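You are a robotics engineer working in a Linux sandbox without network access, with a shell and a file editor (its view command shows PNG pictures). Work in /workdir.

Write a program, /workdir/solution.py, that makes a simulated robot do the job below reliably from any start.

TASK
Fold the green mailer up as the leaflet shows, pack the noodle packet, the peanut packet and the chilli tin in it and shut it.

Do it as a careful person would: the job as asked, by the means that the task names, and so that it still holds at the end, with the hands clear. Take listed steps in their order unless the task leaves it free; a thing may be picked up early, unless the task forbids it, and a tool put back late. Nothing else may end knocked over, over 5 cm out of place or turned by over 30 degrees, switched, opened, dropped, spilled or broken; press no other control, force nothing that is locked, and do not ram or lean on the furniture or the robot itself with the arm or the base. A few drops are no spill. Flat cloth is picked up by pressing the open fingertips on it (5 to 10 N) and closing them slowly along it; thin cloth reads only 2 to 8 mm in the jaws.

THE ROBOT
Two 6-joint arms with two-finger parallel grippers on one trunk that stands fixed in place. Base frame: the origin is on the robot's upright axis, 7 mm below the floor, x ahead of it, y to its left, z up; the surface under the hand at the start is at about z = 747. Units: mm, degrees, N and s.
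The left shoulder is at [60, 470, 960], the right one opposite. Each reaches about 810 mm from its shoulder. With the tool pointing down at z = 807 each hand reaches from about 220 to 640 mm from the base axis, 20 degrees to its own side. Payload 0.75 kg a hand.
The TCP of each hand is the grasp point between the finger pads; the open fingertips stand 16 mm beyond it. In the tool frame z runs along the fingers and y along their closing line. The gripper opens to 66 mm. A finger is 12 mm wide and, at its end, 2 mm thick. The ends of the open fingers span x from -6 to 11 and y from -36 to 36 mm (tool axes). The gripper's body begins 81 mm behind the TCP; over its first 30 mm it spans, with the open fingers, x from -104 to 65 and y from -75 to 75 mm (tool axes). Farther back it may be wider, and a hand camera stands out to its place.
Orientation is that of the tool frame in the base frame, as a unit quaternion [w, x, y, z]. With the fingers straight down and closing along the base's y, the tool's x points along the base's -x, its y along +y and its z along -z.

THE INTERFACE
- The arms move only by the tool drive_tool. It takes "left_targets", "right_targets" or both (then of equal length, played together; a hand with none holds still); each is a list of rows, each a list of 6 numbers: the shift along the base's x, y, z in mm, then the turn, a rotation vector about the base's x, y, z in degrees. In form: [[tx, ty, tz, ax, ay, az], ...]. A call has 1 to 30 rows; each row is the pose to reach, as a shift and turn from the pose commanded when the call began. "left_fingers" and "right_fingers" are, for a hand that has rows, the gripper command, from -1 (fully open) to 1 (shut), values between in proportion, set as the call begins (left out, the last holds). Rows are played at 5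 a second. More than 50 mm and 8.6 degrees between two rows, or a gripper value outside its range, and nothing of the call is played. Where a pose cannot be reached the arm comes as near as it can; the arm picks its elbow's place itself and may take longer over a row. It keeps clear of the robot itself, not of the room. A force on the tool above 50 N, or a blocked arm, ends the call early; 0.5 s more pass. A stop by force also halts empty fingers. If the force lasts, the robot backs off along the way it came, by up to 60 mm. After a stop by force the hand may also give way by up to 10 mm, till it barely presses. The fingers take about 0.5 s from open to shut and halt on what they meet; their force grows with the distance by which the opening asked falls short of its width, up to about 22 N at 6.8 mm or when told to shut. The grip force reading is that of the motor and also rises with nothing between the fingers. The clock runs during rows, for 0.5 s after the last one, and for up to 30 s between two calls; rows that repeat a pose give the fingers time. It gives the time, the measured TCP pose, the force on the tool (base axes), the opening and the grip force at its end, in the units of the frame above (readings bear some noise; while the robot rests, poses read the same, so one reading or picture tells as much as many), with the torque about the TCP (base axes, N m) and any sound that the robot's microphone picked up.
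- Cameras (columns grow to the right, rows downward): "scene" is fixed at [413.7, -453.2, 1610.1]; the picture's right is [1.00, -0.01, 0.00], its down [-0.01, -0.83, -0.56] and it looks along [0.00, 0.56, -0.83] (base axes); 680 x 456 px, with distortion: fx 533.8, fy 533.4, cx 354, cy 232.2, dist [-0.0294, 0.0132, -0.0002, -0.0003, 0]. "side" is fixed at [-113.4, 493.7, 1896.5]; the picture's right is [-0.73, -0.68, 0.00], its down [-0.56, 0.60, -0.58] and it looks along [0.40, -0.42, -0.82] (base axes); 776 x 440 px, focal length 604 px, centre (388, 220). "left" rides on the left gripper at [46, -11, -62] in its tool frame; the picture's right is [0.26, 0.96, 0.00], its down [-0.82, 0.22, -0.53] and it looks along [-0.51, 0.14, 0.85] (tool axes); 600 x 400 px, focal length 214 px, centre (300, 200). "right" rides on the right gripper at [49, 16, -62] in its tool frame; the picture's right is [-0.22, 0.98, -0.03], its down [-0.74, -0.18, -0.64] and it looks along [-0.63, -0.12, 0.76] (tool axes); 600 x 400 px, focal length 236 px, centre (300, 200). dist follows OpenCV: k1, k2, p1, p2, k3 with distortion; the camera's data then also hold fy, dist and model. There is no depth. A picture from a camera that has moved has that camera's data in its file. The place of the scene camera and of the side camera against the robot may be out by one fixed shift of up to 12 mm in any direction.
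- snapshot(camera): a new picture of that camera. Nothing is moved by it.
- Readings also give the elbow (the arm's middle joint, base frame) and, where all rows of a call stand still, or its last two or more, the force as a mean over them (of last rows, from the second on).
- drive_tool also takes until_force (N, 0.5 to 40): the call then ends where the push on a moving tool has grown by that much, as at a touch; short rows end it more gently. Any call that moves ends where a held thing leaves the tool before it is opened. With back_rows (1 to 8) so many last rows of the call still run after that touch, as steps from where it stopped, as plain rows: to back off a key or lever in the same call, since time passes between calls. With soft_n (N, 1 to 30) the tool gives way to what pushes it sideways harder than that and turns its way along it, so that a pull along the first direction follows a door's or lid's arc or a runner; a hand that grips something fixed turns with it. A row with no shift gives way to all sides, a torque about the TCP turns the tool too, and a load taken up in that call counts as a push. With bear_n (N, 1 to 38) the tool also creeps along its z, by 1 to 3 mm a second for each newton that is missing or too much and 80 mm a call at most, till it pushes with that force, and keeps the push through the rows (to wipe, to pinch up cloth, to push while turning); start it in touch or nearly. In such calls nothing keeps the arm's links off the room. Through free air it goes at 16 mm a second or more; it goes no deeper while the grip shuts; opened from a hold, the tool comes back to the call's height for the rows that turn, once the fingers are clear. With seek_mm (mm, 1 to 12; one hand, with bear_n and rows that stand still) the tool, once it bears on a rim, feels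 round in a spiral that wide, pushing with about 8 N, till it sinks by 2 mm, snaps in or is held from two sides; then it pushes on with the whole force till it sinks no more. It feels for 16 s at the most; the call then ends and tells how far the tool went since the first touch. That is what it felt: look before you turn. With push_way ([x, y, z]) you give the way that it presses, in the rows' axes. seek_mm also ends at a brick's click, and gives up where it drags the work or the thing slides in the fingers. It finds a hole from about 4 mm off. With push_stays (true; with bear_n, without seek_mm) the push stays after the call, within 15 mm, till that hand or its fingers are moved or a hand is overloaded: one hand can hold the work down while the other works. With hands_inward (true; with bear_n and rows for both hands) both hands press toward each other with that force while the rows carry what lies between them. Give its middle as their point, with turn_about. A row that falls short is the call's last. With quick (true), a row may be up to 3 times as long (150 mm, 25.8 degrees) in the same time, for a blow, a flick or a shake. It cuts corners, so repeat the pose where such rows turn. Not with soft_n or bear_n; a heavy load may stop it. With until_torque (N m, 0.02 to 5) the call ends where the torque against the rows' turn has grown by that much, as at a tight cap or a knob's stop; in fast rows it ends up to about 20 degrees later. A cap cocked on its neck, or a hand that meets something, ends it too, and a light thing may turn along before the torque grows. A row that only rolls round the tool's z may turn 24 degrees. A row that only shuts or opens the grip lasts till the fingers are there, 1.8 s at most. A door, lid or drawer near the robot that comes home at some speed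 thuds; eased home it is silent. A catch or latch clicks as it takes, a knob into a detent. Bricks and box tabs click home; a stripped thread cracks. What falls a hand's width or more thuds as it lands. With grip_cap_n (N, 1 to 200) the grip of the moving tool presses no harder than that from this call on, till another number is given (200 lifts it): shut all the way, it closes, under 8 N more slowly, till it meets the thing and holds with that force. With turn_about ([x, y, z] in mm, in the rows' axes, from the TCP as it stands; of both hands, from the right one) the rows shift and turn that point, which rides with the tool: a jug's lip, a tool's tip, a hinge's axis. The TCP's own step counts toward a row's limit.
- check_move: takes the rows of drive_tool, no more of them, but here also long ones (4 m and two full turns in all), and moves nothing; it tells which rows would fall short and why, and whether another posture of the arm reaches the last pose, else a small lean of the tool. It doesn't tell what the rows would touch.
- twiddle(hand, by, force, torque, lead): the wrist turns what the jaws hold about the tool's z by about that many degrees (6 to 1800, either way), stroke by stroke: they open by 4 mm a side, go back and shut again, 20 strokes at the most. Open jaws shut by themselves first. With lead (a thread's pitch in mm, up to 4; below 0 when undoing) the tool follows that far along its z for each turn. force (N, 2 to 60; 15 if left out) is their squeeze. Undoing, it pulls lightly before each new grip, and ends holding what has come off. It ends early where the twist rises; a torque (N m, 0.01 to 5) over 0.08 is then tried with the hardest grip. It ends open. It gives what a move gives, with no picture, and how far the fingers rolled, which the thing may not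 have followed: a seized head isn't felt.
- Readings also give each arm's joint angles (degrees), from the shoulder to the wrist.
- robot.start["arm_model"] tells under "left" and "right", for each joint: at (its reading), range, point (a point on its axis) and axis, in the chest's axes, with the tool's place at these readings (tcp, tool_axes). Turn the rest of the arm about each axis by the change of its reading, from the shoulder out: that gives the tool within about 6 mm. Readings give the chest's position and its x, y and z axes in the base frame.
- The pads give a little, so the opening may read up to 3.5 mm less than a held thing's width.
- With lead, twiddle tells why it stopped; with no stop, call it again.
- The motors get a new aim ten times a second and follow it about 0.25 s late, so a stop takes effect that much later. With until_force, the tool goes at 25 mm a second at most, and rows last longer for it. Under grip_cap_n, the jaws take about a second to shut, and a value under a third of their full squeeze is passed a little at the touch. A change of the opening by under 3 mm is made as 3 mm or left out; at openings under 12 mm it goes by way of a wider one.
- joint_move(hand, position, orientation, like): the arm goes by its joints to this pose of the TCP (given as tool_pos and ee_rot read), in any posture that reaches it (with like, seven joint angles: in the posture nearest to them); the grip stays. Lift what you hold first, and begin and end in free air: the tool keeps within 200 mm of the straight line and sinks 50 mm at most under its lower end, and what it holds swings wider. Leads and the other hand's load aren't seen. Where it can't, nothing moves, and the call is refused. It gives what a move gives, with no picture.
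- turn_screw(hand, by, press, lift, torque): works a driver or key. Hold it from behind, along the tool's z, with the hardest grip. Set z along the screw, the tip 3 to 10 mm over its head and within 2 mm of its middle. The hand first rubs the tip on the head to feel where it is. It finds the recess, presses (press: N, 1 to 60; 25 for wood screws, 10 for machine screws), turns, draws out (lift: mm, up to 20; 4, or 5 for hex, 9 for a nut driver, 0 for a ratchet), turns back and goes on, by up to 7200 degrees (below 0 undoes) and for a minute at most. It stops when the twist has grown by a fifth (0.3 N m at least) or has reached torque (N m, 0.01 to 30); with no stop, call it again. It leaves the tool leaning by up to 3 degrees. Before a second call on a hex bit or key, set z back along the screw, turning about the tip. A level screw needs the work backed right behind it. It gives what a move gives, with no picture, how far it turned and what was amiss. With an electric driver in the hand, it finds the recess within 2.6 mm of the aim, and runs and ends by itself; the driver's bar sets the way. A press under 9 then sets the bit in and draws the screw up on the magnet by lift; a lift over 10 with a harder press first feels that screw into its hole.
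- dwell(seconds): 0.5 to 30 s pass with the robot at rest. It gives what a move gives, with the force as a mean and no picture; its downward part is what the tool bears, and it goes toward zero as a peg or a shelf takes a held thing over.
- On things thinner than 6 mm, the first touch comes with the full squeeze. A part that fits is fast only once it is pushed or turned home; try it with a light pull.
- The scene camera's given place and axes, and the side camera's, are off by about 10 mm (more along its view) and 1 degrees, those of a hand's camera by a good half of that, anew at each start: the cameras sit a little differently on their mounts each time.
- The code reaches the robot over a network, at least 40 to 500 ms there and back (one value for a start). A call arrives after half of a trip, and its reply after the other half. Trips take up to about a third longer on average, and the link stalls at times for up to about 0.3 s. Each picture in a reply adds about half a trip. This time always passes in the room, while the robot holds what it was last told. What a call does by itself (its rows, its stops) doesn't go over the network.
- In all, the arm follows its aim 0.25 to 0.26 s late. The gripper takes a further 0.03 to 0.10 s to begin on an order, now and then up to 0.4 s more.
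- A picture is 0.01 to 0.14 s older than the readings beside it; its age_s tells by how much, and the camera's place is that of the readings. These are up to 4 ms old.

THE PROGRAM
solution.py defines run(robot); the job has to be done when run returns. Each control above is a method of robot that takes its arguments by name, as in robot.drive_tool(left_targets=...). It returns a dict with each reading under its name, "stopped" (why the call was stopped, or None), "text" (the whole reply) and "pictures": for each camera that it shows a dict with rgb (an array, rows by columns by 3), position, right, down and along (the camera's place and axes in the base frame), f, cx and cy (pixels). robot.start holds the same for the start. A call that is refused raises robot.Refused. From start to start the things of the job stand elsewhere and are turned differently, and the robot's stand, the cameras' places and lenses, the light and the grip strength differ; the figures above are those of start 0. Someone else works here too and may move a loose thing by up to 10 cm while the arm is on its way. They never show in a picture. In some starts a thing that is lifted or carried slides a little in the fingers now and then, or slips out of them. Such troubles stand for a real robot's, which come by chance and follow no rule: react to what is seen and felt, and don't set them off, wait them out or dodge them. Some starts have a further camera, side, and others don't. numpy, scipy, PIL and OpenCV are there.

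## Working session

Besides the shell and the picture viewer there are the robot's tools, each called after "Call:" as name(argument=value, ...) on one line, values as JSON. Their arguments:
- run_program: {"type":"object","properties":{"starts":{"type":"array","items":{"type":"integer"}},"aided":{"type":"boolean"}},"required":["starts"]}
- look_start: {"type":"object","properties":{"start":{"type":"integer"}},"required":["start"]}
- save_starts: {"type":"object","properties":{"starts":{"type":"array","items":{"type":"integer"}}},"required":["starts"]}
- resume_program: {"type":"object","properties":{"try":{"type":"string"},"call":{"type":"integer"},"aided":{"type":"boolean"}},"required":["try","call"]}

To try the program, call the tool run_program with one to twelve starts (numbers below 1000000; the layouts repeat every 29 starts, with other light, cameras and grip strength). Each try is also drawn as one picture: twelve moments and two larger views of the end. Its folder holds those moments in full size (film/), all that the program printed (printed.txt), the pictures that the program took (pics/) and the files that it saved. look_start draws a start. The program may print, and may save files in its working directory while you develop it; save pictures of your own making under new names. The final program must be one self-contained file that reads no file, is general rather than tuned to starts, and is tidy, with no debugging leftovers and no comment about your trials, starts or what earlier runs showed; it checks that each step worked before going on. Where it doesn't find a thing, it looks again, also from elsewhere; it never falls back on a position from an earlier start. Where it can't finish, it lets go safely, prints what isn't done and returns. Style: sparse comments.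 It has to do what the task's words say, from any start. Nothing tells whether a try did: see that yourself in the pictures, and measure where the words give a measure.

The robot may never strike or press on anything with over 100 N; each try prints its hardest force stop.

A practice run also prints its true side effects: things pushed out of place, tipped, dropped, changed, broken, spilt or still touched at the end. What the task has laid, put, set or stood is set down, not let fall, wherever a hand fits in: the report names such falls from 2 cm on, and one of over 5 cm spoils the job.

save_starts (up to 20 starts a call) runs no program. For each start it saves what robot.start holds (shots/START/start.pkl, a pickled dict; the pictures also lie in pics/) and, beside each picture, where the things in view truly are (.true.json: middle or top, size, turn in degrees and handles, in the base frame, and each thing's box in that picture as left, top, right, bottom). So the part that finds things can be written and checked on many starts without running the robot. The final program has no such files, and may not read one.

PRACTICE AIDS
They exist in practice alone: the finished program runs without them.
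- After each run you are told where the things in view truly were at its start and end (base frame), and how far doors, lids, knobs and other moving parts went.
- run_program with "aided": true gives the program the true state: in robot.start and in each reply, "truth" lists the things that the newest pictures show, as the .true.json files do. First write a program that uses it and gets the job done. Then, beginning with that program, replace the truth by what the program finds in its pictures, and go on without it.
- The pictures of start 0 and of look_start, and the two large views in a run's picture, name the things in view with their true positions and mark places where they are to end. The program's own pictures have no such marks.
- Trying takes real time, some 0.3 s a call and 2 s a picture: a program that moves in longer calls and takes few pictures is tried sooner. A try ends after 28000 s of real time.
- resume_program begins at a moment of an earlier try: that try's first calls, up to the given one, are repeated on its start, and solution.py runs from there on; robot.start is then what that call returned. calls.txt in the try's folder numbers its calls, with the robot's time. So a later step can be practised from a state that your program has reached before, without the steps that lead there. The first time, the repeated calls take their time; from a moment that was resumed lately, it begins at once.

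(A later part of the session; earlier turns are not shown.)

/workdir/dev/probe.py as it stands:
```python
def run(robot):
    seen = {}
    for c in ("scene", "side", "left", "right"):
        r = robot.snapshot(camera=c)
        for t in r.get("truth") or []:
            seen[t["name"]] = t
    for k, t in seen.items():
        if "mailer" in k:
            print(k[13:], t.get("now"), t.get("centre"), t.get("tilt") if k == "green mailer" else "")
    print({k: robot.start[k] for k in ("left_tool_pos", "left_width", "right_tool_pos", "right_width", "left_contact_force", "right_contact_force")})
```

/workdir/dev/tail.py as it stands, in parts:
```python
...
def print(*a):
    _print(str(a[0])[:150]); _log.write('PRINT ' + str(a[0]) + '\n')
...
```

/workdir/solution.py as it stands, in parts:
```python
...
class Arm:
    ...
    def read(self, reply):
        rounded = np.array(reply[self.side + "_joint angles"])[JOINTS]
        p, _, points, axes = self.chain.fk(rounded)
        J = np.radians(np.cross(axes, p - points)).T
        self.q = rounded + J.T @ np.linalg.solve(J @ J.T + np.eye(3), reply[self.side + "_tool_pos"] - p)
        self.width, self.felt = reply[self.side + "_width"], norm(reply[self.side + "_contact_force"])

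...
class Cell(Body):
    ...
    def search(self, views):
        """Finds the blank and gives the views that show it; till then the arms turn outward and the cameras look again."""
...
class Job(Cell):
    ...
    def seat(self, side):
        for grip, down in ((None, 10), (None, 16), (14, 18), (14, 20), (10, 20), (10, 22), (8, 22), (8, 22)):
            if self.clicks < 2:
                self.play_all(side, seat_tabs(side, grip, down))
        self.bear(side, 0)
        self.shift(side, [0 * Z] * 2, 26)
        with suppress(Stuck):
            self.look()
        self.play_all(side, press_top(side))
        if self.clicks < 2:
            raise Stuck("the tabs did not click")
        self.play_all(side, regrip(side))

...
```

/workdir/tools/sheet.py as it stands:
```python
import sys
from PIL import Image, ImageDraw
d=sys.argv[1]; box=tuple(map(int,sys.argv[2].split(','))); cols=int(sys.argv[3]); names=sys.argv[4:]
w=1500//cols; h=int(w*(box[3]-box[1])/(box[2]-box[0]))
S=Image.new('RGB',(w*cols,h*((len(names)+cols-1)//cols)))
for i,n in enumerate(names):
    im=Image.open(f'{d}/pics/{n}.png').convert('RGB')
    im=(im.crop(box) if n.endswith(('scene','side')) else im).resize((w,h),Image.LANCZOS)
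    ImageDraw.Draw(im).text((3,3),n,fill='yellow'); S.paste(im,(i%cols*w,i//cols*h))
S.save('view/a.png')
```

Call:
resume_program(try="182_start221", call=527, aided=true)

```text
start 221: the program ran to its end; ended at 886 s after 4 calls; force stops 2, the hardest at 61 N; side effects: kit box is still touched; kit box right front ear is still touched; kit box right back ear is still touched; kit box left side is still touched; kit box left inner is still touched; picture: runs/183_start221/film.png
truly, at the start (base frame, mm): green mailer middle [239.0, -179.0, 737.0], turned -102.0 degrees; noodle packet middle [289.0, 149.0, 753.0], turned 81.0 degrees; green mailer inside top [243.0, -180.0, 739.0], turned -102.0 degrees; peanut packet middle [394.0, 153.0, 752.0], turned -53.0 degrees; chilli tin middle [460.0, 112.0, 753.0], turned 160.0 degrees; small goods board middle [385.0, 134.0, 740.0], turned -99.0 degrees; green mailer left inner wall middle [278.0, 11.0, 737.0], turned to 0.0 degrees (shut 90.0, open 0.0); green mailer left wall top middle [271.0, -22.0, 737.0], turned to 0.0 degrees (shut 90.0, open 0.0); green mailer back wall middle [325.0, -197.0, 737.0], turned to -0.0 degrees (shut 90.0, open 0.0); green mailer lid middle [410.0, -214.0, 737.0], turned to -0.0 degrees (shut 90.0, open 0.0); green mailer left outer wall middle [264.0, -56.0, 737.0], turned to -0.0 degrees (shut 90.0, open 0.0); green mailer left back ear middle [347.0, -84.0, 737.0], turned to 0.0 degrees (shut 90.0, open 0.0); green mailer right lid wing middle [389.0, -317.0, 737.0], turned to 0.0 degrees (shut 90.0, open 0.0); green mailer left lid wing middle [431.0, -111.0, 737.0], turned to 0.0 degrees (shut 90.0, open 0.0); green mailer right back ear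 middle [300.0, -309.0, 737.0], turned to 0.0 degrees (shut 90.0, open 0.0); green mailer tuck flap middle [491.0, -231.0, 737.0], turned to -0.0 degrees (shut 90.0, open 0.0)
truly, at the end (base frame, mm): green mailer middle [344.0, -123.0, 737.0], turned -92.0 degrees; noodle packet middle [307.0, 205.0, 753.0], turned 71.0 degrees; green mailer inside top [348.0, -123.0, 739.0], turned -92.0 degrees; peanut packet middle [410.0, 189.0, 752.0], turned -64.0 degrees; chilli tin middle [468.0, 137.0, 753.0], turned 149.0 degrees; green mailer left outer wall middle [348.0, -30.0, 769.0], turned to 90.4 degrees (shut 90.0, open 0.0); green mailer left inner wall middle [348.0, -36.0, 772.0], turned to 115.6 degrees (shut 90.0, open 0.0); green mailer left front ear middle [312.0, -32.0, 771.0], turned to 90.0 degrees (shut 90.0, open 0.0); green mailer right back ear middle [376.0, -213.0, 771.0], turned to 93.4 degrees (shut 90.0, open 0.0); green mailer right front ear middle [305.0, -210.0, 771.0], turned to 93.5 degrees (shut 90.0, open 0.0); green mailer right outer wall middle [339.0, -248.0, 738.0], turned to 0.5 degrees (shut 90.0, open 0.0); green mailer left wall top middle [348.0, -33.0, 802.0], turned to 64.2 degrees (shut 90.0, open 0.0); green mailer left back ear middle [384.0, -35.0, 771.0], turned to 90.0 degrees (shut 90.0, open 0.0); green mailer right wall top middle [337.0, -283.0, 738.0], turned to 0.1 degrees (shut 90.0, open 0.0); green mailer front wall middle [283.0, -120.0, 768.0], turned to 82.3 degrees (shut 90.0, open 0.0); green mailer back wall middle [405.0, -125.0, 769.0], turned to 81.6 degrees (shut 90.0, open 0.0)
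truly, parts that move: green mailer left inner wall turns from 90 (shut) to 0 (open) degrees: 0 at the start, 0 to 118.9 on the way, 115.6 at the end; green mailer left wall top turns from 90 (shut) to 0 (open) degrees: 0 at the start, 0 to 78.4 on the way, 64.2 at the end; green mailer back wall turns from 90 (shut) to 0 (open) degrees: -0 at the start, -0.1 to 140.1 on the way, 81.6 at the end; green mailer lid turns from 90 (shut) to 0 (open) degrees: -0 at the start, -0.6 to 15.1 on the way, 4.8 at the end; green mailer left outer wall turns from 90 (shut) to 0 (open) degrees: -0 at the start, -0.1 to 92.4 on the way, 90.4 at the end; green mailer left back ear turns from 90 (shut) to 0 (open) degrees: 0 at the start, -6.2 to 172 on the way, 90 at the end; green mailer right lid wing turns from 90 (shut) to 0 (open) degrees: 0 at the start, -6.3 to 45.3 on the way, 3.8 at the end; green mailer left lid wing turns from 90 (shut) to 0 (open) degrees: 0 at the start, -37.6 to 4.6 on the way, -14.4 at the end
 None [344.0, -123.0, 737.0] 0
inside None None 
left outer wall 90.4 [348.0, -30.0, 769.0] 
left inner wall 115.6 [348.0, -36.0, 772.0] 
right back ear 93.4 [376.0, -213.0, 771.0] 
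right front ear 93.5 [305.0, -210.0, 771.0] 
right outer wall 0.5 [339.0, -248.0, 738.0] 
left wall top 64.2 [348.0, -33.0, 802.0] 
left back ear 90.0 [384.0, -35.0, 771.0] 
right wall top 0.1 [337.0, -283.0, 738.0] 
back wall 81.6 [405.0, -125.0, 769.0] 
right inner wall 0.1 [336.0, -317.0, 738.0] 
right lid wing 3.8 [407.0, -231.0, 855.0] 
front wall 82.3 [283.0, -120.0, 768.0] 
left front ear 90.0 [312.0, -32.0, 771.0] 
{'left_tool_pos': [335.3, -30.7, 754.6], 'left_width': 9.8, 'right_tool_pos': [344.2, -217.7, 755.2], 'right_width': 1.2, 'left_contact_force': [-5.3, 12.5, 18.5], 'right_contact_force': [-1.5, -1.7, 33.3]}
```

```bash
cd /workdir && cp solution.py dev/probe.py && cp keep/final_b.py solution.py && cat src/5_cell.py | sed -n 1,299p
```

```text
# ---------------------------------------------------------------- looking and getting about

PARKED = {side: np.array([340, 440 * s, 960]) for side, s in SIGN.items()}


def key_poses(moves):
    """A few poses that stand for the moves, as arrays."""
    kept = moves[0].poses[:1]
    for move in moves:
        for pose in move.poses:
            if norm(pose.p - kept[-1].p) + 2 * norm(logm(pose.R.T @ kept[-1].R)) > (4 if pose is move.poses[-1] else 24):
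                kept += between(kept[-1], pose, 60, 16)
    return Pose(np.array([pose.p for pose in kept]), np.array([pose.R for pose in kept]))


class Cell(Body):
    """The robot with what it has seen on the table."""

    def __init__(self, robot):
        super().__init__(robot)
        self.cameras = {name: Camera(self.arms.get(name)) for name in robot.start["pictures"]}
        self.first = {name: View(self.cameras[name], data) for name, data in robot.start["pictures"].items()}
        self.fixed = [name for name in self.cameras if name not in self.arms]
        self.mailer = None
        self.table = None
        self.blocks = {"platform": PLATFORM, "mast": MAST}
        self.sightings = {}
        self.margin = 45
        self.rng = np.random.default_rng(0)

    def snapshot(self, name):
        return self.robot.snapshot(camera=name)["pictures"][name]

    def view(self, name):
        view = View(self.cameras[name], self.snapshot(name))
        for arm in self.arms.values():
            if arm.side != name:
                view.hide(*arm.balls(arm.q))
        return view

    def gauge(self, side):
        """A function of postures that gives the arm's balls and their gaps to table, other arm, card and things."""
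        arm, other, card = self.arms[side], self.arms[OTHER[side]], self.mailer.cloud()
        raised, (others, sizes) = cKDTree(card[card[:, 2] > self.mailer["z"] + 6]), other.balls(other.q)

        def gaps(q, width=None):
            middles, radii = arm.balls(q, width)
            distances = [np.minimum(middles[..., 2] - self.mailer["z"] - CLUTTER, -SPACE.distance(middles)),
                         (cdist(middles.reshape(-1, 3), others) - sizes).min(1).reshape(middles.shape[:-1]),
                         raised.query(middles, distance_upper_bound=120)[0].clip(0, 120) - CARD]
            return middles, np.stack(distances + [b.distance(middles) for b in self.blocks.values()], -1) - radii[:, None]
        return gaps

    def waypoint(self, arm, ends):
        """A random posture: one of the ends drawn back, or a scattered mix of both."""
        if self.rng.random() < 0.4:
            q = ends[self.rng.integers(2)]
            p, R, _ = arm.tip_at(q)
            away = self.rng.random(3) ** 2 @ [250 * Z, -120 * R[:, 2], 150 * SIGN[arm.side] * Y]
            q = min(arm.postures(p + away, R), key=lambda near: norm(near - q))
        else:
            shares = self.rng.uniform(-0.5, 1.5, 2).clip(0, 1).repeat(3)
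            q = ends[0] + shares * (ends[1] - ends[0]) + self.rng.normal(size=6) * self.rng.uniform(3, 35)
        q = q.clip(arm.chain.low + 8, arm.chain.high - 8)
        x, y, z = arm.chain.fk(q)[0]
        return q if 120 < x < 720 and abs(y) < 580 and z < 1200 and q[2] < 160 else self.waypoint(arm, ends)

    def route(self, side, goal, direct=True):
        """Postures that lead to the goal clear of everything; near either end its own gaps are enough."""
        arm, gaps = self.arms[side], self.gauge(side)
        ends = [gaps(q) for q in (arm.q, goal)]

        def advance(a, b):
            q = np.linspace(a, b, int(np.abs(b - a) @ [0.5, 0.5, 0.4, 0.2, 0.2, 0.1]) + 3)
            middles, gap = gaps(q)
            need = np.min([g - 4 + 0.2 * norm(middles - m)[..., None] for m, g in ends], 0)
            free = (gap >= np.minimum(need, self.margin)).all((1, 2))
            return b if free.all() else q[int(0.7 * free.argmin())]

        def shortened(path):
            if len(path) == 1:
                return []
            k = next(k for k in range(len(path) - 1, 0, -1) if k == 1 or advance(path[0], path[k]) is path[k])
            return [path[k]] + shortened(path[k:])

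        if direct and advance(arm.q, goal) is goal:
            return [goal]
        trees, found = ([[arm.q]], [[goal]]), []
        for i in range(600):
            target, paths = self.waypoint(arm, (arm.q, goal)), {}
            for k in (i % 2, 1 - i % 2):
                paths[k] = min(trees[k], key=lambda path: norm(path[-1] - target))
                reached, target = target, advance(paths[k][-1], target)
                if norm(target - paths[k][-1]) > 3:
                    trees[k].append(paths[k] + [target])
            if reached is target:
                path = paths[0] + [target] + paths[1][::-1]
                found.append(shortened(path) if direct else path[1:2] + shortened(path[1:]))
            if found and i > 40:
                return min(found, key=lambda path: np.sum(norm(np.diff([arm.q] + path, axis=0)) + 40))
        raise Stuck(f"the {side} arm has no free way")

    def travel(self, side, goal, tries=3):
        arm = self.arms[side]
        try:
            stops = self.route(side, goal, tries == 3)
            while stops:
                tips = arm.chain.fk(np.linspace(arm.q_aim, stops[0], 9))[0]
                if norm(tips - np.linspace(tips[0], tips[-1], 9)).max() > 130 or tips[:, 2].min() < tips[::8, 2].min() - 25:
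                    stops.insert(0, (arm.q_aim + stops[0]) / 2)
                else:
                    self.swing(side, stops.pop(0))
        except Stuck:
            if tries == 1:
                raise
            self.travel(side, goal, tries - 1)

    def reach_best(self, side, postures, costs):
        """Goes to the cheapest of the postures, or else to the next one; False if neither is reached."""
        for q in postures[np.argsort(costs)[:2]]:
            with suppress(Stuck):
                self.travel(side, q)
                return True
        return False

    def park(self, side):
        q = self.arms[side].postures(PARKED[side], ori(0, 0, 0))
        q = q[np.abs(q[:, 3]).argmin()]
        if norm(q - self.arms[side].q) > 5:
            self.travel(side, q)

    def viewpoints(self, side, target, heights, slant, aside=(14, 14), count=900):
        """Free postures in which a hand's camera has the target in the part of its picture beside the fingers."""
        arm, view = self.arms[side], self.first[side]
        tip = arm.tip_at(view.q)
        at = target + np.c_[self.rng.uniform(-slant, slant, (count, 2)), np.ones(count)] * self.rng.uniform(*heights, (count, 1))
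        along = unit(target - at)
        right = unit(np.cross(self.rng.normal(size=(count, 3)), along))
        R = np.stack([right, np.cross(along, right), along], 2) @ rot(X, -self.rng.uniform(*aside, count)) @ view.R.T @ tip.R
        q, room = arm.ease((at + R @ tip.R.T @ (tip.p - view.p))[:, None], R[:, None])
        q = q[(room > 12) & (R[:, 2, 2] < -0.35) & (np.abs(q[..., 0, 0]) < 95), 0]
        middles, gaps = self.gauge(side)(q)
        p, R = arm.chain.fk(q)[:2]
        lens = (p + R @ arm.lens)[:, None]
        behind_arm = np.sum(unit(middles[:, -9:] - lens) * unit(target - lens), 2).max(1) > cos(55)
        at_shoulder = norm(middles[:, :-9] - arm.chain.shoulder).min(1) < 160
        return q[(gaps.min((1, 2)) > self.margin) & ~behind_arm & ~at_shoulder]

    def telling_postures(self, side, count):
        """The postures whose pictures of the blank tell most about an arm's joint offsets."""
        arm, view = self.arms[side], self.first[side]
        middle = self.mailer.to_base(touch((50, 20 * SIGN[side], 0), np.eye(3))).p
        postures = self.viewpoints(side, middle, (140, 300), 0.8)
        p, R, points, axes = arm.chain.fk(postures + arm.offset)
        lens, own = (p + R @ arm.lens)[:, None], np.swapaxes(R, 1, 2)
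        blank = np.broadcast_to(self.mailer.twists()[:4], (len(p), 4, 6))
        T = np.concatenate([twist(axes, points), slide(own), twist(own, lens), blank], 1)
        blur = (norm(lens - middle)[..., None] / 220) ** 1.5
        J = np.concatenate([T[..., :3] / 0.003, (T[..., 3:] + np.cross(T[..., :3], lens)) / blur], 2)
        gains, known, chosen = J @ np.swapaxes(J, 1, 2), np.diag(np.r_[view.camera.spread, 9, 9, 9, 2] ** -2.0), []
        for _ in range(min(count, len(p))):
            worth = np.linalg.slogdet(known + gains)[1]
            worth[chosen] = -np.inf
            chosen.append(worth.argmax())
            known = known + gains[chosen[-1]]
        return list(postures[chosen])

    def search(self, views):
        """Finds the blank and gives the views that show it; till then the arms turn outward and the cameras look again."""
        for _ in range(4):
            fixed = [view for view in views if not view.camera.arm]
            self.mailer = find_blank(fixed, TABLE) or find_blank(views, TABLE) or self.mailer
            if self.mailer:
                return views
            for side, arm in self.arms.items():
                self.swing(side, arm.q * [0.6, 1, 1, 1, 1, 1])
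            views = [self.view(name) for name in self.cameras]
        raise Stuck("the mailer is not in sight")

    def first_sight(self, views):
        """Corrects the cameras roughly by the blank, and finds the leaflet and the board."""
        frames = self.mailer.frames()
        for view in views:
            def cover(offset):
                view.camera.fix[:6] = offset
                view.place()
                return view.cover(*frames)
            if view.camera.arm:
                cover(climb(cover, view.camera.fix[:6].copy(), [0, 0, 0, 4, 4, 4], 3))
        self.adjust(views, (20, 12, 8, 5, 3, 3))

    def adjust(self, views, reaches):
        spread = np.r_[30, 30, 8, 5, np.zeros(len(STATE) - 4)]
        agree = fit(views, self.mailer, spread, reaches, self.cameras.values())[0]
        wide = [view for view in views if view.p[2] > self.mailer["z"] + 300]
        for name, find in (("leaflet", find_leaflet), ("board", find_board)):
            block = find(wide, self.mailer["z"] - CARD / 2)
            if block:
                self.blocks[name] = block
        return agree

    def tour(self):
        """Views of the flat blank from each hand in many postures."""
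        views = []
        self.park("left")
        for side in ("right", "left"):
            arm, postures = self.arms[side], self.telling_postures(side, 8)
            while postures:
                postures.sort(key=lambda q: norm(q - arm.q))
                with suppress(Stuck):
                    self.travel(side, postures.pop(0))
                    views.append(self.view(side))
            self.park(side)
        return views

    def calibrate(self):
        """Learns the errors of arms and cameras from the flat blank; anew if that was moved or a thing is not seen."""
        views = list(self.first.values())
        for last in (False, False, True):
            views = self.search(views)
            self.first_sight(views)
            views += self.tour()
            same, changed = np.sum([self.view(name).agreement(*self.mailer.frames()) for name in self.fixed], 0)
            if last or changed < 0.06 * same + 10:
                agree = self.adjust(views, (30, 20, 12, 8, 5, 3, 3))
                if np.median(agree) >= 60 and {"leaflet", "board"} <= set(self.blocks):
                    self.seek(GOODS, GOODS)
                    return self.survey()
            self.step_back("right")
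            views = [self.view(name) for name in self.cameras]
        raise Stuck("the cameras do not show the table well enough")

    def survey(self):
        """Notes how near the table surely comes, from the board on it and the blank, which may jut over its edge."""
        board, y = self.blocks["board"], np.arange(-900, 901, 30)
        corners = oblong(*2 * board.half[:2]) @ board.R[:2, :2].T + board.middle[:2]
        lying = np.vstack([self.mailer.cloud()[:, :2] + (30, 0), corners - (10, 0)])
        self.table = y, (lying[:, :1] + 0.1 * np.abs(lying[:, 1:] - y)).min(0)
        self.margin = 22

    def overhang(self, points):
        return np.interp(points[..., 1], *self.table) - points[..., 0]

    def step_back(self, side):
        """Takes a hand to where it sees the mailer well and hides little of it."""
        arm, middle = self.arms[side], self.mailer.state[:3] + 50 * Z
        postures = self.viewpoints(side, middle, (220, 320), 1.1)
        balls, cost = arm.balls(postures)[0] - middle, norm(postures - arm.q)
        for name in self.fixed:
            cost += 2 * (220 - norm(np.cross(balls, unit(self.first[name].p - middle))).min(1)).clip(0)
        if not self.reach_best(side, postures, cost):
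            self.park(side)

    def look(self, *creases, again=True):
        """Finds the mailer again, and measures the named creases and the walls that still spring."""
        high = [side for side, arm in self.arms.items() if arm.pose().p[2] > self.mailer["z"] + 150]
        views = [self.view(name) for name in self.fixed + high]
        seen, share, doubt = locate(views, self.mailer, creases)
        if doubt > 1 or share < 0.75:
            views += [self.view(side) for side in SIGN if side not in high]
            seen, share, _ = locate(views, self.mailer, creases)
        for enough in (0.72, 0.62, 0.55):
            if share < enough:
                seen, share = max((seen, share), locate(views, self.mailer, creases, self.rng)[:2], key=lambda k: k[1])
        parked = [side for side, arm in self.arms.items() if norm(arm.pose().p - PARKED[side]) < 40]
        if share < 0.6 and parked and again:
            for side in parked:
                self.step_back(side)
            return self.look(*creases, again=False)
        if share < 0.5:
            raise Stuck("the mailer does not look as it should")
        self.mailer.state[:] = seen.state

    def spot(self, view, good, middle, reach, least):
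        """Looks for a good on table, board and the mailer's floor; where it was before, half the likeness will do."""
        grid = np.insert(level_grid(middle[:2] - reach, middle[:2] + reach, 2), 2, self.mailer["z"] - CARD / 2, 2)
        grid[..., 2] += THICK + BOARD * (self.blocks["board"].distance(grid) < 0) + CARD * self.mailer.holds(grid)
        block, score = find_good(view, good, grid, 2)
        before = self.sightings.get(good.name)
        if score > (least / 2 if before and norm(before.middle - block.middle) < 6 else least):
            self.blocks[good.name] = self.sightings[good.name] = block

    def seek(self, needed, goods):
        """Looks for the goods with the left hand's camera, from above the board and on toward the mailer."""
        for good in goods:
            self.blocks.pop(good.name, None)
        board = self.blocks["board"]
        ends = board.half[:2].max() * board.R[:, board.half[:2].argmax()] / 2
        targets = [board.middle + k for k in (0, ends, -ends, (self.mailer.state[:3] - board.middle) / 2)]
        targets = [self.sightings.get(goods[0].name, board).middle, *targets, self.mailer.state[:3]]
        for (slant, least), target in product(((0.45, 0.8), (0.9, 0.6), (0.45, 0.36)), targets):
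            postures = self.viewpoints("left", target, (210, 290), slant, (0, 18))[:25]
            if self.reach_best("left", postures, norm(postures - self.arms["left"].q)):
                view = self.view("left")
                for good in goods:
                    self.spot(view, good, target, 280, least if good in needed and good.name not in self.blocks else 0.8)
            if all(good.name in self.blocks for good in needed):
                return
        raise Stuck(f"the {next(good.name for good in needed if good.name not in self.blocks)} is not in sight")
```

```bash
cd /workdir && python3 tools/sheet.py runs/182_start221 190,70,520,400 4 129_scene 141_scene 146_scene 156_scene 168_scene 175_scene 181_scene 195_scene; cat tools/log.py; sed -n 150,350p src/1_arms.py
```

```text
"""tools/log.py RUN [from] [to] [level]: level 0 = headings, prints and crease looks; 1 = + lines with truth news; 2 = all"""
import sys,glob,re
a=sys.argv[1:]+[None]*3
for d in sorted(glob.glob(f'/workdir/runs/{a[0]}' + ('' if '_' in a[0] else '_*'))):
    lo,hi,lv=int(a[1] or 0),int(a[2] or 9999),int(a[3] or 0);n=0;out=[]
    for l in open(d+'/log.txt'):
        m=re.match(r'#(\d+) \d+s +(.*)',l)
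        if m:n=int(m[1]);l=m[2]
        l=l.strip()
        if not lo<=n<=hi:continue
        e=re.search(r'err\((.*?)\)',l);bad=e and max(abs(float(x)) for x in e[1].split(','))>2
        if lv==0:
            if l.startswith('look'):
                k=re.findall(r'\S+:\S+/\S+',l)
                if k or bad:out.append(f"#{n} "+' '.join(k+[e[0]]*bool(bad)))
            elif l.startswith(('PRINT','!','RES')) or not m and not l.startswith(('scene','side','left','right')):out.append(f'#{n} '+l[:130])
        elif lv==2 or '=' in l or bad or l[0].isupper() or l[0]=='!' or ':' in l or not m:
            out.append(f'{n} '+re.sub(r' (d|err)\(-?[01],-?[01],-?[01],-?[01]\)','',l)[:170])
    print(d.split('/')[-1],(' | ' if lv==0 else '\n').join(out))
                      atan2(s * M[..., 0, 1], s * M[..., 0, 2])], -1) for s in (1, -1)])


class Arm:
    """One arm with its joint offsets, sag, friction and give."""

    def __init__(self, start, side):
        self.side = side
        self.chain = Chain(start, side)
        self.offset = np.zeros(6)
        self.carried = np.zeros((0, 4))
        self.overloads = 0
        self.read(start)
        self.rest()
        p, R = self.chain.fk(self.q)[:2]
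        self.lens = (np.array(start["pictures"][side]["position"]) - p) @ R

    def read(self, reply):
        rounded = np.array(reply[self.side + "_joint angles"])[JOINTS]
        p, _, points, axes = self.chain.fk(rounded)
        J = np.radians(np.cross(axes, p - points)).T
        self.q = rounded + J.T @ np.linalg.solve(J @ J.T + np.eye(3), reply[self.side + "_tool_pos"] - p)
        self.width, self.felt = reply[self.side + "_width"], norm(reply[self.side + "_contact_force"])

    def note(self, state):
        self.q_aim, self.q_cmd, self.lead, self.push = state

    def rest(self):
        self.note((self.q, self.q - self.sag(self.q), np.zeros(6), np.zeros(6)))

    def pinches(self):
        return 0.5 < self.width < 25

    def wrist(self):
        return int(self.q[4] * self.chain.signs[4] < 0)

    def sag(self, q):
        p, R, points, axes = self.chain.fk(q)
        links = [points[2] - points[1], points[4] - points[2], p - points[4], 100 * R[:, 0]]
        return np.sum(np.cross(links, -1e-3 * Z) @ axes.T * SAG, 0)

    def give(self, q, push):
        p, R, points, axes = self.chain.fk(q)
        return (np.cross(axes, p + R @ TIP - points) @ push[:3] + axes @ push[3:]) / STIFFNESS

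    def digs(self, q, way):
        """Whether the drag on a fingertip that slides along the table wedges it against the table."""
        p, R, points, axes = self.chain.fk(q)
        lever = np.cross(axes, p + R @ TIP - points)
        return lever[:, 2] / STIFFNESS @ lever @ (way - 0.02 * Z) > 0

    def load(self):
        """The force with which the hand pushes, from how far its joints trail their aims."""
        p, R, points, axes = self.chain.fk(self.q)
        lever = np.cross(axes, p + R @ TIP - points) / (STIFFNESS * FRICTION)[:, None]
        trail = self.q_aim + self.give(self.q_aim, self.push) - self.q
        return np.linalg.lstsq(lever, trail / FRICTION, rcond=None)[0]

    def tip_at(self, q):
        p, R = self.chain.fk(q + self.offset)[:2]
        return Pose(p + R @ TIP, R)

    def pose(self):
        return self.tip_at(self.q)

    def aim(self):
        return self.tip_at(self.q_aim)._replace(push=self.push)

    def postures(self, p, R):
        return self.chain.ik(p - R @ TIP, R) - self.offset

    def ease(self, p, R):
        """For each posture of the wrist, the joint path through the poses and its room to the joints' limits."""
        q = np.unwrap(self.postures(p, R), period=360, axis=-2)
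        room = np.minimum(q - self.chain.low, self.chain.high - q).min(-2)
        rolls = np.maximum(room[..., [3, 5]].min(-1), (12 - 1.5 * np.abs(q[..., 4]).min(-1)).clip(-10))
        reach = self.chain.length - norm(p - R @ (TIP + self.chain.hand) - self.chain.shoulder).max(-1)
        return q, np.minimum(np.minimum(rolls, reach / 2), room[..., [0, 1, 2, 4]].min(-1))

    def solve(self, pose, near, may_roll=True):
        """The posture for a pose; at gimbal lock or a joint's limit the hand's direction gives way a little."""
        limits = self.chain.low + 1.5, self.chain.high - 1.5
        q, stiff, rest = near.clip(*limits), np.full(6, 0.05), near
        for _ in range(6):
            p, R, points, axes = self.chain.fk(q + self.offset)
            tip, inside = p + R @ TIP, q.clip(*limits)
            stiff, rest = np.where(q == inside, stiff, 30), np.where(q == inside, rest, inside)
            J = np.vstack([np.radians(np.cross(axes, tip - points)).T, axes.T, np.diag(stiff)])
            error = np.r_[pose.p - tip, logm(pose.R @ R.T), stiff * (rest - q)]
            q = q + np.linalg.lstsq(J, error, rcond=None)[0].clip(-15, 15)
        if norm(error[:6]) > 7 and abs(q[4]) < 10 and may_roll:
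            return self.solve(pose, min(self.postures(pose.p, pose.R), key=lambda exact: norm(exact - near)), False)
        if norm(error[:6]) > 9:
            raise Stuck(f"the {self.side} hand does not reach {np.round(pose.p)}")
        return q

    def follow(self, poses):
        """The joint path through the poses that goes on from the present posture."""
        path = [(self.q_aim, self.push)]
        for pose in poses:
            path.append((self.solve(pose, path[-1][0]), pose.push))
        return path[1:]

    def commands(self, path):
        """Motor aims that lead each joint by its friction and hold it up against its sag."""
        out, lead = [], self.lead
        at = self.q_aim + self.give(self.q_aim, self.push) if self.push.any() else self.q
        for q, push in path:
            free = q + self.give(q, push)
            moves = np.abs(free - at) > 0.04
            lead, at = np.where(moves, np.sign(free - at), lead), np.where(moves, free, at)
            out.append((q, (free - self.sag(q) + lead * FRICTION).clip(self.chain.low + 0.3, self.chain.high - 0.3), lead, push))
        return out

    def balls(self, q, width=None):
        """Middles and radii of balls that cover the fingers, the hand, its load and the arm."""
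        p, R, points, _ = self.chain.fk(q + self.offset)
        finger = FINGER + [0, (self.width if width is None else width) / 2, 0, 0]
        hand = np.vstack([finger, finger * [1, -1, 1, 1], PALM, [*self.lens - 8 * Z, 25], self.carried])
        shares = np.linspace(0, 0.84, 6)[:, None]
        links = [points[..., [a], :] * (1 - shares) + points[..., [b], :] * shares for a, b in ((2, 4), (2, 1))]
        middles = [p[..., None, :] + hand[:, :3] @ np.swapaxes(R, -1, -2), links[0], links[1][..., 1:4, :]]
        return np.concatenate(middles, -2), np.r_[hand[:, 3], np.full(9, 48.0)]


class Body:
    """Drives both arms along joint paths."""

    def __init__(self, robot):
        self.robot = robot
        self.arms = {side: Arm(robot.start, side) for side in SIGN}
        self.clicks = 0

    def take(self, reply):
        self.clicks += str(reply.get("heard")).count("click")
        for arm in self.arms.values():
            arm.read(reply)
        return reply

    def swing(self, side, q, push=np.zeros(6)):
        """Goes to a posture on a straight line in joint space."""
        arm = self.arms[side]
        state = arm.commands([(q, push)])[0]
        p, R = arm.chain.fk(state[1])[:2]
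        try:
            reply = self.take(self.robot.joint_move(
                hand=side, position=p.tolist(), like=np.insert(state[1], 2, 0).tolist(),
                orientation=np.roll(Rotation.from_matrix(R).as_quat(), 1).tolist()))
        except self.robot.Refused:
            return self.play({side: [(k, push) for k in np.linspace(arm.q_aim, q, int(norm(q - arm.q_aim) / 4) + 2)]})
        if reply["stopped"]:
            for arm in self.arms.values():
                arm.rest()
            raise Stuck(f"the {side} arm met something")
        arm.note(state)

    def rows(self, paths):
        """For each row and hand the state that it leads to, in steps that the robot's solver can follow."""
        count = max(map(len, paths.values()))
        plans = {s: self.arms[s].commands(path + path[-1:] * (count - len(path))) for s, path in paths.items()}
        rows, last = [], {s: self.arms[s].q_cmd for s in plans}
        for i in range(count):
            goals = {s: plan[i][1] for s, plan in plans.items()}
            parts = max(self.arms[s].chain.steps(last[s], goals[s]) for s in plans)
            for k in np.arange(1, parts + 1) / parts:
                rows.append({s: (plan[i][0], last[s] + k * (goals[s] - last[s]), *plan[i][2:]) for s, plan in plans.items()})
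            last = goals
        return rows

    def drive(self, rows, **args):
        """Plays rows in one call; tells how many were played and what ended it early."""
        for s in rows[0]:
            p, R = self.arms[s].chain.fk(np.array([self.arms[s].q_cmd] + [row[s][1] for row in rows]))[:2]
            args[s + "_targets"] = np.c_[p[1:] - p[0], logm(R[1:] @ R[0].T)].tolist()
        try:
            reply = self.take(self.robot.drive_tool(**args))
        except self.robot.Refused as refusal:
            raise Stuck(refusal) from None
        stopped = reply["stopped"] or "".join(reply[key] for key in reply if "out of reach" in key)
        played = int(re.findall(r"\d+|$", stopped)[0] or 1) if stopped else len(rows)
        for s, state in rows[:played][-1].items():
            self.arms[s].note(state)
        for s in self.arms if reply["stopped"] else rows[0] if stopped else ():
            self.arms[s].rest()
            self.arms[s].overloads += f"{s} hand): the force" in stopped
        return played, stopped

    def play(self, paths, widths=None, cap=None):
        """Plays joint paths, a row a point; the jaws go to `widths` with at most the force `cap`."""
        rows, halts = self.rows(paths), 0
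        still = {s: [(arm.q_aim, arm.push)] for s, arm in self.arms.items()}
        args = {s + "_fingers": float(np.clip(1 - w / 33, -1, 1)) for s, w in (widths or {}).items()}
        if args:
            args["grip_cap_n"] = cap or 200
        while rows:
            played, stopped = self.drive(rows[:30], **args)
            last, rows, args, halts = rows[-1:], rows[played:], {}, halts + bool(stopped)
            if halts > 3 or stopped and not re.search("left the tool|from this posture", stopped):
                raise Stuck(stopped)
            if stopped:
                rows = self.rows({**still, **{s: [row[s][::3] for row in rows or last] for s in last[0]}})
```

View /workdir/view/a.png

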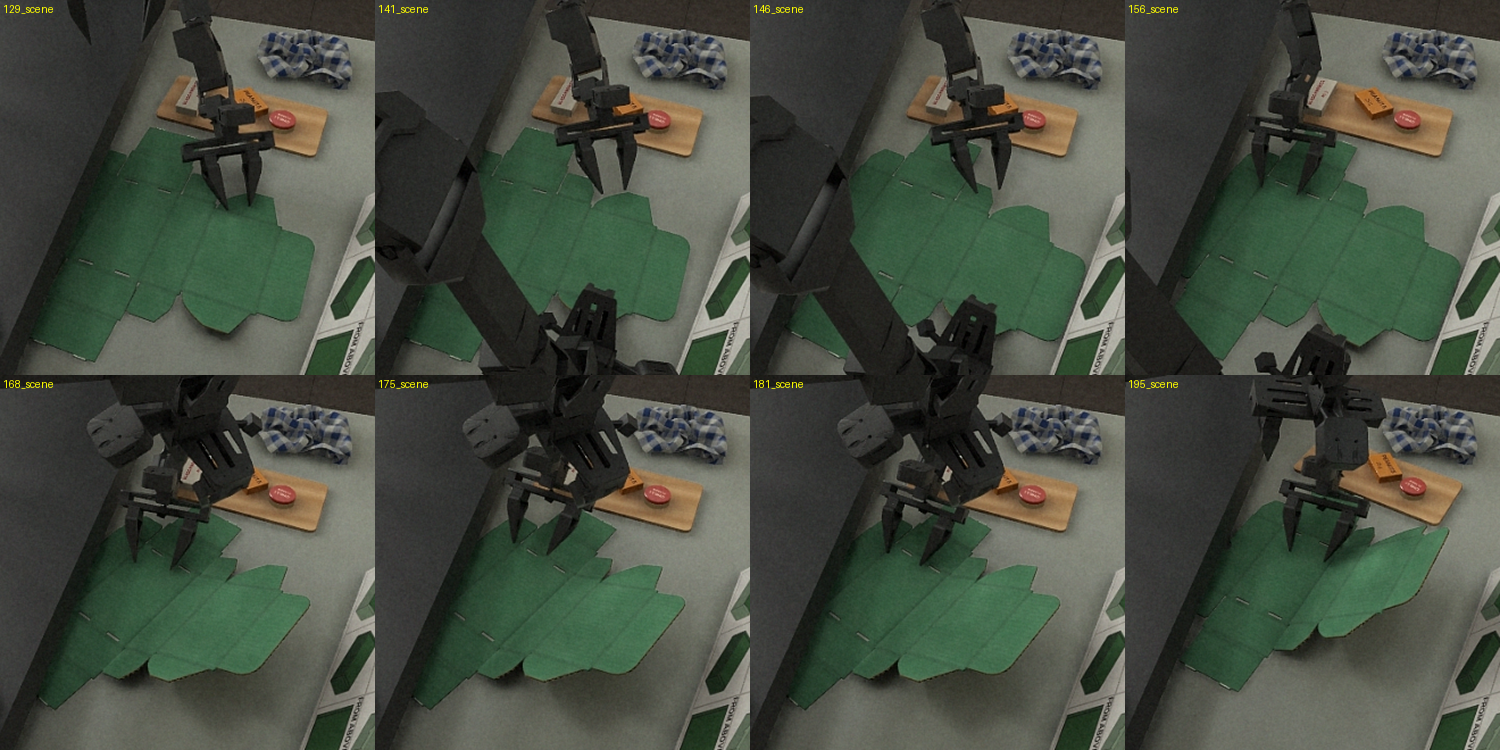

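```bash
cd /workdir && cmp solution.py keep/final_b.py && cmp solution.py runs/182_start198/solution.py && echo "solution.py is the version tried in run 182"
```

```text
solution.py is the version tried in run 182
```

Call:
run_program(starts=[250,279,308])

```text
start 250: the program ran to its end; ended at 1512 s after 789 calls; force stops 0; side effects: none; picture: runs/184_start250/film.png
truly, at the start (base frame, mm): green mailer middle [239.0, -179.0, 737.0], turned -102.0 degrees; noodle packet middle [289.0, 149.0, 753.0], turned 81.0 degrees; green mailer inside top [243.0, -179.0, 739.0], turned -102.0 degrees; peanut packet middle [394.0, 153.0, 752.0], turned -53.0 degrees; chilli tin middle [460.0, 112.0, 753.0], turned 160.0 degrees; green mailer back wall middle [325.0, -196.0, 737.0], turned to -0.0 degrees (shut 90.0, open 0.0); green mailer lid middle [410.0, -214.0, 737.0], turned to -0.0 degrees (shut 90.0, open 0.0); green mailer right lid wing middle [389.0, -317.0, 737.0], turned to 0.0 degrees (shut 90.0, open 0.0); green mailer right back ear middle [301.0, -309.0, 737.0], turned to 0.0 degrees (shut 90.0, open 0.0); green mailer left lid wing middle [431.0, -111.0, 737.0], turned to 0.0 degrees (shut 90.0, open 0.0); green mailer tuck flap middle [491.0, -231.0, 737.0], turned to -0.0 degrees (shut 90.0, open 0.0); green mailer left back ear middle [347.0, -84.0, 737.0], turned to 0.0 degrees (shut 90.0, open 0.0); green mailer right outer wall middle [214.0, -301.0, 737.0], turned to -0.0 degrees (shut 90.0, open 0.0); green mailer right wall top middle [207.0, -335.0, 737.0], turned to 0.0 degrees (shut 90.0, open 0.0); green mailer left outer wall middle [264.0, -56.0, 737.0], turned to -0.0 degrees (shut 90.0, open 0.0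); small goods board middle [384.0, 134.0, 740.0], turned -99.0 degrees
truly, at the end (base frame, mm): green mailer middle [366.0, -62.0, 737.0], turned -100.0 degrees; noodle packet middle [372.0, -67.0, 765.0], turned 81.0 degrees; green mailer inside top [370.0, -62.0, 739.0], turned -100.0 degrees; peanut packet middle [374.0, -36.0, 747.0], turned -11.0 degrees; chilli tin middle [364.0, -100.0, 748.0], turned 154.0 degrees; napkin middle [495.0, 338.0, 752.0], its own corners [[530.0, 378.0, 755.0], [580.0, 249.0, 745.0], [435.0, 285.0, 737.0], [408.0, 431.0, 737.0]], 25% lying open; green mailer right wall top middle [349.0, -150.0, 800.0], turned to 91.8 degrees (shut 90.0, open 0.0); green mailer right outer wall middle [349.0, -154.0, 769.0], turned to 89.6 degrees (shut 90.0, open 0.0); green mailer right inner wall middle [350.0, -147.0, 769.0], turned to 87.5 degrees (shut 90.0, open 0.0); green mailer right lid wing middle [352.0, -140.0, 775.0], turned to 95.6 degrees (shut 90.0, open 0.0); mailer leaflet middle [649.0, -257.0, 869.0], turned -105.0 degrees; small goods board middle [384.0, 135.0, 740.0], turned -99.0 degrees; green mailer lid middle [366.0, -62.0, 798.0], turned to 91.5 degrees (shut 90.0, open 0.0); green mailer back wall middle [421.0, -72.0, 769.0], turned to 90.9 degrees (shut 90.0, open 0.0); green mailer tuck flap middle [313.0, -52.0, 768.0], turned to 88.1 degrees (shut 90.0, open 0.0); green mailer front wall middle [310.0, -51.0, 769.0], turned to 89.4 degrees (shut 90.0, open 0.0)
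truly, parts that move: green mailer back wall turns from 90 (shut) to 0 (open) degrees: -0 at the start, -0.1 to 139.1 on the way, 90.9 at the end; green mailer lid turns from 90 (shut) to 0 (open) degrees: -0 at the start, -6.8 to 91.5 on the way, 91.5 at the end; green mailer right lid wing turns from 90 (shut) to 0 (open) degrees: 0 at the start, -8.1 to 172 on the way, 95.6 at the end; green mailer right back ear turns from 90 (shut) to 0 (open) degrees: 0 at the start, -14.5 to 172 on the way, 89.7 at the end; green mailer left lid wing turns from 90 (shut) to 0 (open) degrees: 0 at the start, 0 to 172 on the way, 95.7 at the end; green mailer tuck flap turns from 90 (shut) to 0 (open) degrees: -0 at the start, -0.4 to 117.6 on the way, 88.1 at the end; green mailer left back ear turns from 90 (shut) to 0 (open) degrees: 0 at the start, -14.5 to 172 on the way, 89.8 at the end; green mailer right outer wall turns from 90 (shut) to 0 (open) degrees: -0 at the start, -0.3 to 90.4 on the way, 89.6 at the end

start 279: the program ran to its end; ended at 1186 s after 688 calls; force stops 0; side effects: none; picture: runs/184_start279/film.png
truly, at the start (base frame, mm): green mailer middle [239.0, -179.0, 737.0], turned -102.0 degrees; noodle packet middle [289.0, 149.0, 753.0], turned 81.0 degrees; green mailer inside top [243.0, -180.0, 739.0], turned -102.0 degrees; peanut packet middle [394.0, 153.0, 752.0], turned -53.0 degrees; chilli tin middle [460.0, 112.0, 753.0], turned 160.0 degrees; small goods board middle [385.0, 134.0, 740.0], turned -99.0 degrees; green mailer left inner wall middle [278.0, 11.0, 737.0], turned to 0.0 degrees (shut 90.0, open 0.0); green mailer back wall middle [325.0, -197.0, 737.0], turned to -0.0 degrees (shut 90.0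, open 0.0); green mailer left wall top middle [271.0, -22.0, 737.0], turned to 0.0 degrees (shut 90.0, open 0.0); green mailer left back ear middle [347.0, -84.0, 737.0], turned to 0.0 degrees (shut 90.0, open 0.0); green mailer lid middle [410.0, -214.0, 737.0], turned to -0.0 degrees (shut 90.0, open 0.0); green mailer left outer wall middle [264.0, -56.0, 737.0], turned to -0.0 degrees (shut 90.0, open 0.0); green mailer left lid wing middle [431.0, -111.0, 737.0], turned to 0.0 degrees (shut 90.0, open 0.0); green mailer right back ear middle [300.0, -309.0, 737.0], turned to 0.0 degrees (shut 90.0, open 0.0); green mailer front wall middle [153.0, -161.0, 737.0], turned to 0.0 degrees (shut 90.0, open 0.0); green mailer right lid wing middle [389.0, -317.0, 737.0], turned to 0.0 degrees (shut 90.0, open 0.0)
truly, at the end (base frame, mm): green mailer middle [364.0, -58.0, 738.0], turned -101.0 degrees; noodle packet middle [371.0, -69.0, 766.0], turned 79.0 degrees; green mailer inside top [368.0, -58.0, 739.0], turned -101.0 degrees; peanut packet middle [373.0, -33.0, 747.0], turned -12.0 degrees; chilli tin middle [362.0, -98.0, 748.0], turned 161.0 degrees; napkin middle [495.0, 338.0, 752.0], its own corners [[530.0, 377.0, 755.0], [580.0, 249.0, 745.0], [435.0, 285.0, 737.0], [408.0, 431.0, 737.0]], 25% lying open; green mailer right wall top middle [347.0, -146.0, 801.0], turned to 85.6 degrees (shut 90.0, open 0.0); green mailer right outer wall middle [347.0, -149.0, 769.0], turned to 89.6 degrees (shut 90.0, open 0.0); green mailer right inner wall middle [348.0, -142.0, 770.0], turned to 93.8 degrees (shut 90.0, open 0.0); green mailer right lid wing middle [350.0, -136.0, 775.0], turned to 95.1 degrees (shut 90.0, open 0.0); mailer leaflet middle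 [649.0, -258.0, 869.0], turned -105.0 degrees; small goods board middle [385.0, 134.0, 740.0], turned -99.0 degrees; green mailer lid middle [365.0, -58.0, 798.0], turned to 91.5 degrees (shut 90.0, open 0.0); green mailer back wall middle [419.0, -68.0, 769.0], turned to 90.9 degrees (shut 90.0, open 0.0); green mailer tuck flap middle [311.0, -47.0, 768.0], turned to 88.1 degrees (shut 90.0, open 0.0); green mailer front wall middle [308.0, -47.0, 769.0], turned to 89.4 degrees (shut 90.0, open 0.0)
truly, parts that move: green mailer left inner wall turns from 90 (shut) to 0 (open) degrees: 0 at the start, 0 to 110.4 on the way, 85.3 at the end; green mailer back wall turns from 90 (shut) to 0 (open) degrees: -0 at the start, -0.1 to 91.1 on the way, 90.9 at the end; green mailer left wall top turns from 90 (shut) to 0 (open) degrees: 0 at the start, 0 to 99.3 on the way, 94.9 at the end; green mailer left back ear turns from 90 (shut) to 0 (open) degrees: 0 at the start, -22.7 to 172 on the way, 89.6 at the end; green mailer lid turns from 90 (shut) to 0 (open) degrees: -0 at the start, -4.8 to 91.5 on the way, 91.5 at the end; green mailer left outer wall turns from 90 (shut) to 0 (open) degrees: -0 at the start, -0.1 to 90.5 on the way, 89.6 at the end; green mailer left lid wing turns from 90 (shut) to 0 (open) degrees: 0 at the start, 0 to 172 on the way, 95.5 at the end; green mailer right back ear turns from 90 (shut) to 0 (open) degrees: 0 at the start, -22.7 to 172 on the way, 89.5 at the end

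start 308: the program ran to its end; ended at 1365 s after 705 calls; force stops 0; side effects: none; picture: runs/184_start308/film.png
truly, at the start (base frame, mm): green mailer middle [239.0, -179.0, 737.0], turned -102.0 degrees; noodle packet middle [289.0, 149.0, 753.0], turned 81.0 degrees; green mailer inside top [243.0, -180.0, 739.0], turned -102.0 degrees; peanut packet middle [394.0, 153.0, 752.0], turned -53.0 degrees; chilli tin middle [460.0, 112.0, 753.0], turned 160.0 degrees; small goods board middle [385.0, 134.0, 740.0], turned -99.0 degrees; green mailer lid middle [410.0, -214.0, 737.0], turned to -0.0 degrees (shut 90.0, open 0.0); green mailer left inner wall middle [278.0, 11.0, 737.0], turned to 0.0 degrees (shut 90.0, open 0.0); green mailer back wall middle [325.0, -197.0, 737.0], turned to -0.0 degrees (shut 90.0, open 0.0); green mailer right lid wing middle [389.0, -317.0, 737.0], turned to 0.0 degrees (shut 90.0, open 0.0); green mailer left wall top middle [271.0, -22.0, 737.0], turned to 0.0 degrees (shut 90.0, open 0.0); green mailer tuck flap middle [491.0, -231.0, 737.0], turned to -0.0 degrees (shut 90.0, open 0.0); green mailer right back ear middle [300.0, -309.0, 737.0], turned to 0.0 degrees (shut 90.0, open 0.0); green mailer left lid wing middle [431.0, -111.0, 737.0], turned to 0.0 degrees (shut 90.0, open 0.0); green mailer left outer wall middle [264.0, -56.0, 737.0], turned to -0.0 degrees (shut 90.0, open 0.0); green mailer left back ear middle [347.0, -84.0, 737.0], turned to 0.0 degrees (shut 90.0, open 0.0)
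truly, at the end (base frame, mm): green mailer middle [364.0, -57.0, 737.0], turned -100.0 degrees; noodle packet middle [371.0, -62.0, 765.0], turned 81.0 degrees; green mailer inside top [368.0, -58.0, 739.0], turned -100.0 degrees; peanut packet middle [375.0, -33.0, 747.0], turned -11.0 degrees; chilli tin middle [364.0, -97.0, 748.0], turned 161.0 degrees; napkin middle [495.0, 338.0, 752.0], its own corners [[530.0, 377.0, 755.0], [580.0, 249.0, 745.0], [435.0, 285.0, 737.0], [408.0, 431.0, 737.0]], 25% lying open; green mailer right wall top middle [350.0, -146.0, 801.0], turned to 88.9 degrees (shut 90.0, open 0.0); green mailer right outer wall middle [349.0, -149.0, 769.0], turned to 89.6 degrees (shut 90.0, open 0.0); green mailer right inner wall middle [350.0, -142.0, 770.0], turned to 90.4 degrees (shut 90.0, open 0.0); green mailer right lid wing middle [352.0, -136.0, 775.0], turned to 93.6 degrees (shut 90.0, open 0.0); mailer leaflet middle [649.0, -258.0, 869.0], turned -105.0 degrees; small goods board middle [385.0, 134.0, 740.0], turned -99.0 degrees; green mailer lid middle [365.0, -57.0, 798.0], turned to 91.3 degrees (shut 90.0, open 0.0); green mailer back wall middle [420.0, -66.0, 769.0], turned to 91.1 degrees (shut 90.0, open 0.0); green mailer left wall top middle [379.0, 32.0, 801.0], turned to 87.8 degrees (shut 90.0, open 0.0); green mailer tuck flap middle [311.0, -48.0, 768.0], turned to 88.2 degrees (shut 90.0, open 0.0)
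truly, parts that move: green mailer lid turns from 90 (shut) to 0 (open) degrees: -0 at the start, -18.4 to 91.4 on the way, 91.3 at the end; green mailer left inner wall turns from 90 (shut) to 0 (open) degrees: 0 at the start, 0 to 113.9 on the way, 91.5 at the end; green mailer back wall turns from 90 (shut) to 0 (open) degrees: -0 at the start, -0.1 to 91.2 on the way, 91.1 at the end; green mailer right lid wing turns from 90 (shut) to 0 (open) degrees: 0 at the start, -8.7 to 172 on the way, 93.6 at the end; green mailer left wall top turns from 90 (shut) to 0 (open) degrees: 0 at the start, 0 to 98.4 on the way, 87.8 at the end; green mailer tuck flap turns from 90 (shut) to 0 (open) degrees: -0 at the start, -0 to 117.2 on the way, 88.2 at the end; green mailer right back ear turns from 90 (shut) to 0 (open) degrees: 0 at the start, -17.9 to 172 on the way, 89.5 at the end; green mailer left lid wing turns from 90 (shut) to 0 (open) degrees: 0 at the start, 0 to 172 on the way, 95.8 at the end
packing the noodle packet: the fingers lost their hold
```

```bash
cd /workdir && python3 - <<'E'
import glob,re
for d in sorted(glob.glob('runs/1[678][0-9]_*')):
    try: L=open(d+'/log.txt').read().split('\n')
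    except: continue
    src=open(d+'/solution.py').read()
    if '(14, 18), (14, 20)' not in src: continue
    a=[i for i,l in enumerate(L) if 'STEP 4' in l]
    if not a: continue
    b=[i for i,l in enumerate(L) if 'STEP 5' in l] or [len(L)]
    ang={}
    for l in L[:a[0]]:
        ang.update(re.findall(r' (front|back)=(\d+)',l))
    zs=[];fb=None
    for l in L[a[0]:b[0]]:
        m=re.search(r' l\((-?\d+),(-?\d+),(-?\d+)\).* w(\d+)',l)
        if m and int(m[4]) in range(7,13) and 80<int(m[2])<100:
            zs.append(m[3]); fb=fb or dict(ang)
        if 'click' in l: zs.append('C' if '!' in l else 'X')
        ang.update(re.findall(r' (front|back)=(\d+)',l))
    n=zs.index('C') if 'C' in zs else 99
    print(d[5:].replace('start',''),fb and (fb.get('front'),fb.get('back')),' '.join(zs[:min(n+2,22)]),end=' | ' if n<4 else '\n')
E
```

```text
160_25 ('88', '85') 25 25 C 23 | 160_37 ('89', '86') 20 20 19 19 C 18
160_45 ('86', '87') 28 28 C 27 | 160_57 ('89', '86') 25 24 C 22 | 160_58 ('87', '83') 22 22 21 20 C 19
160_59 ('88', '83') 25 24 C 23 | 160_65 ('89', '84') 23 22 C 22 | 160_68 ('87', '87') 27 27 C 26 | 164_100 ('86', '87') 22 21 20 19 C 17
164_105 ('86', '84') 26 26 24 23 22 7 C 6
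164_109 ('86', '86') 25 25 23 23 C 21
164_110 ('90', '85') 27 27 C 26 | 164_115 ('86', '84') 27 26 C 25 | 164_89 ('86', '86') 22 22 20 19 C 18
164_90 ('90', '86') 28 28 27 27 C 26
164_95 ('85', '85') 29 29 C 28 | 164_96 ('86', '87') 25 24 C 23 | 167_108 ('84', '83') 24 24 C 22 | 167_119 ('86', '86') 29 29 C 27 | 167_120 ('86', '84') 27 27 26 26 C 25
167_121 ('86', '86') 23 23 21 21 C 19
167_124 ('85', '84') 25 C 23 | 167_129 ('86', '87') 25 25 C 24 | 167_132 ('86', '84') 23 23 21 20 19 7 C 5
167_134 ('85', '84') 21 21 19 18 C 17
167_138 ('86', '86') 24 21 20 C 19 | 167_144 ('86', '86') 28 C 26 | 167_95 ('87', '87') 23 22 C 21 | 170_108 ('84', '85') 25 24 C 22 | 170_144 ('84', '83') 26 25 C 24 | 170_148 ('89', '86') 27 26 C 25 | 170_149 ('83', '88') 26 25 24 25 C 24
170_150 ('86', '84') 5 5 5 5 X 22 22 20 20 18 C 16
170_153 ('88', '87') 23 23 C 22 | 170_158 ('86', '88') 23 22 21 20 18 C 3
170_161 ('86', '86') 24 23 22 21 C 20
170_167 ('86', '85') 28 28 C 27 | 170_168 ('86', '89') 28 27 C 26 | 170_95 ('88', '85') 27 26 C 25 | 
```

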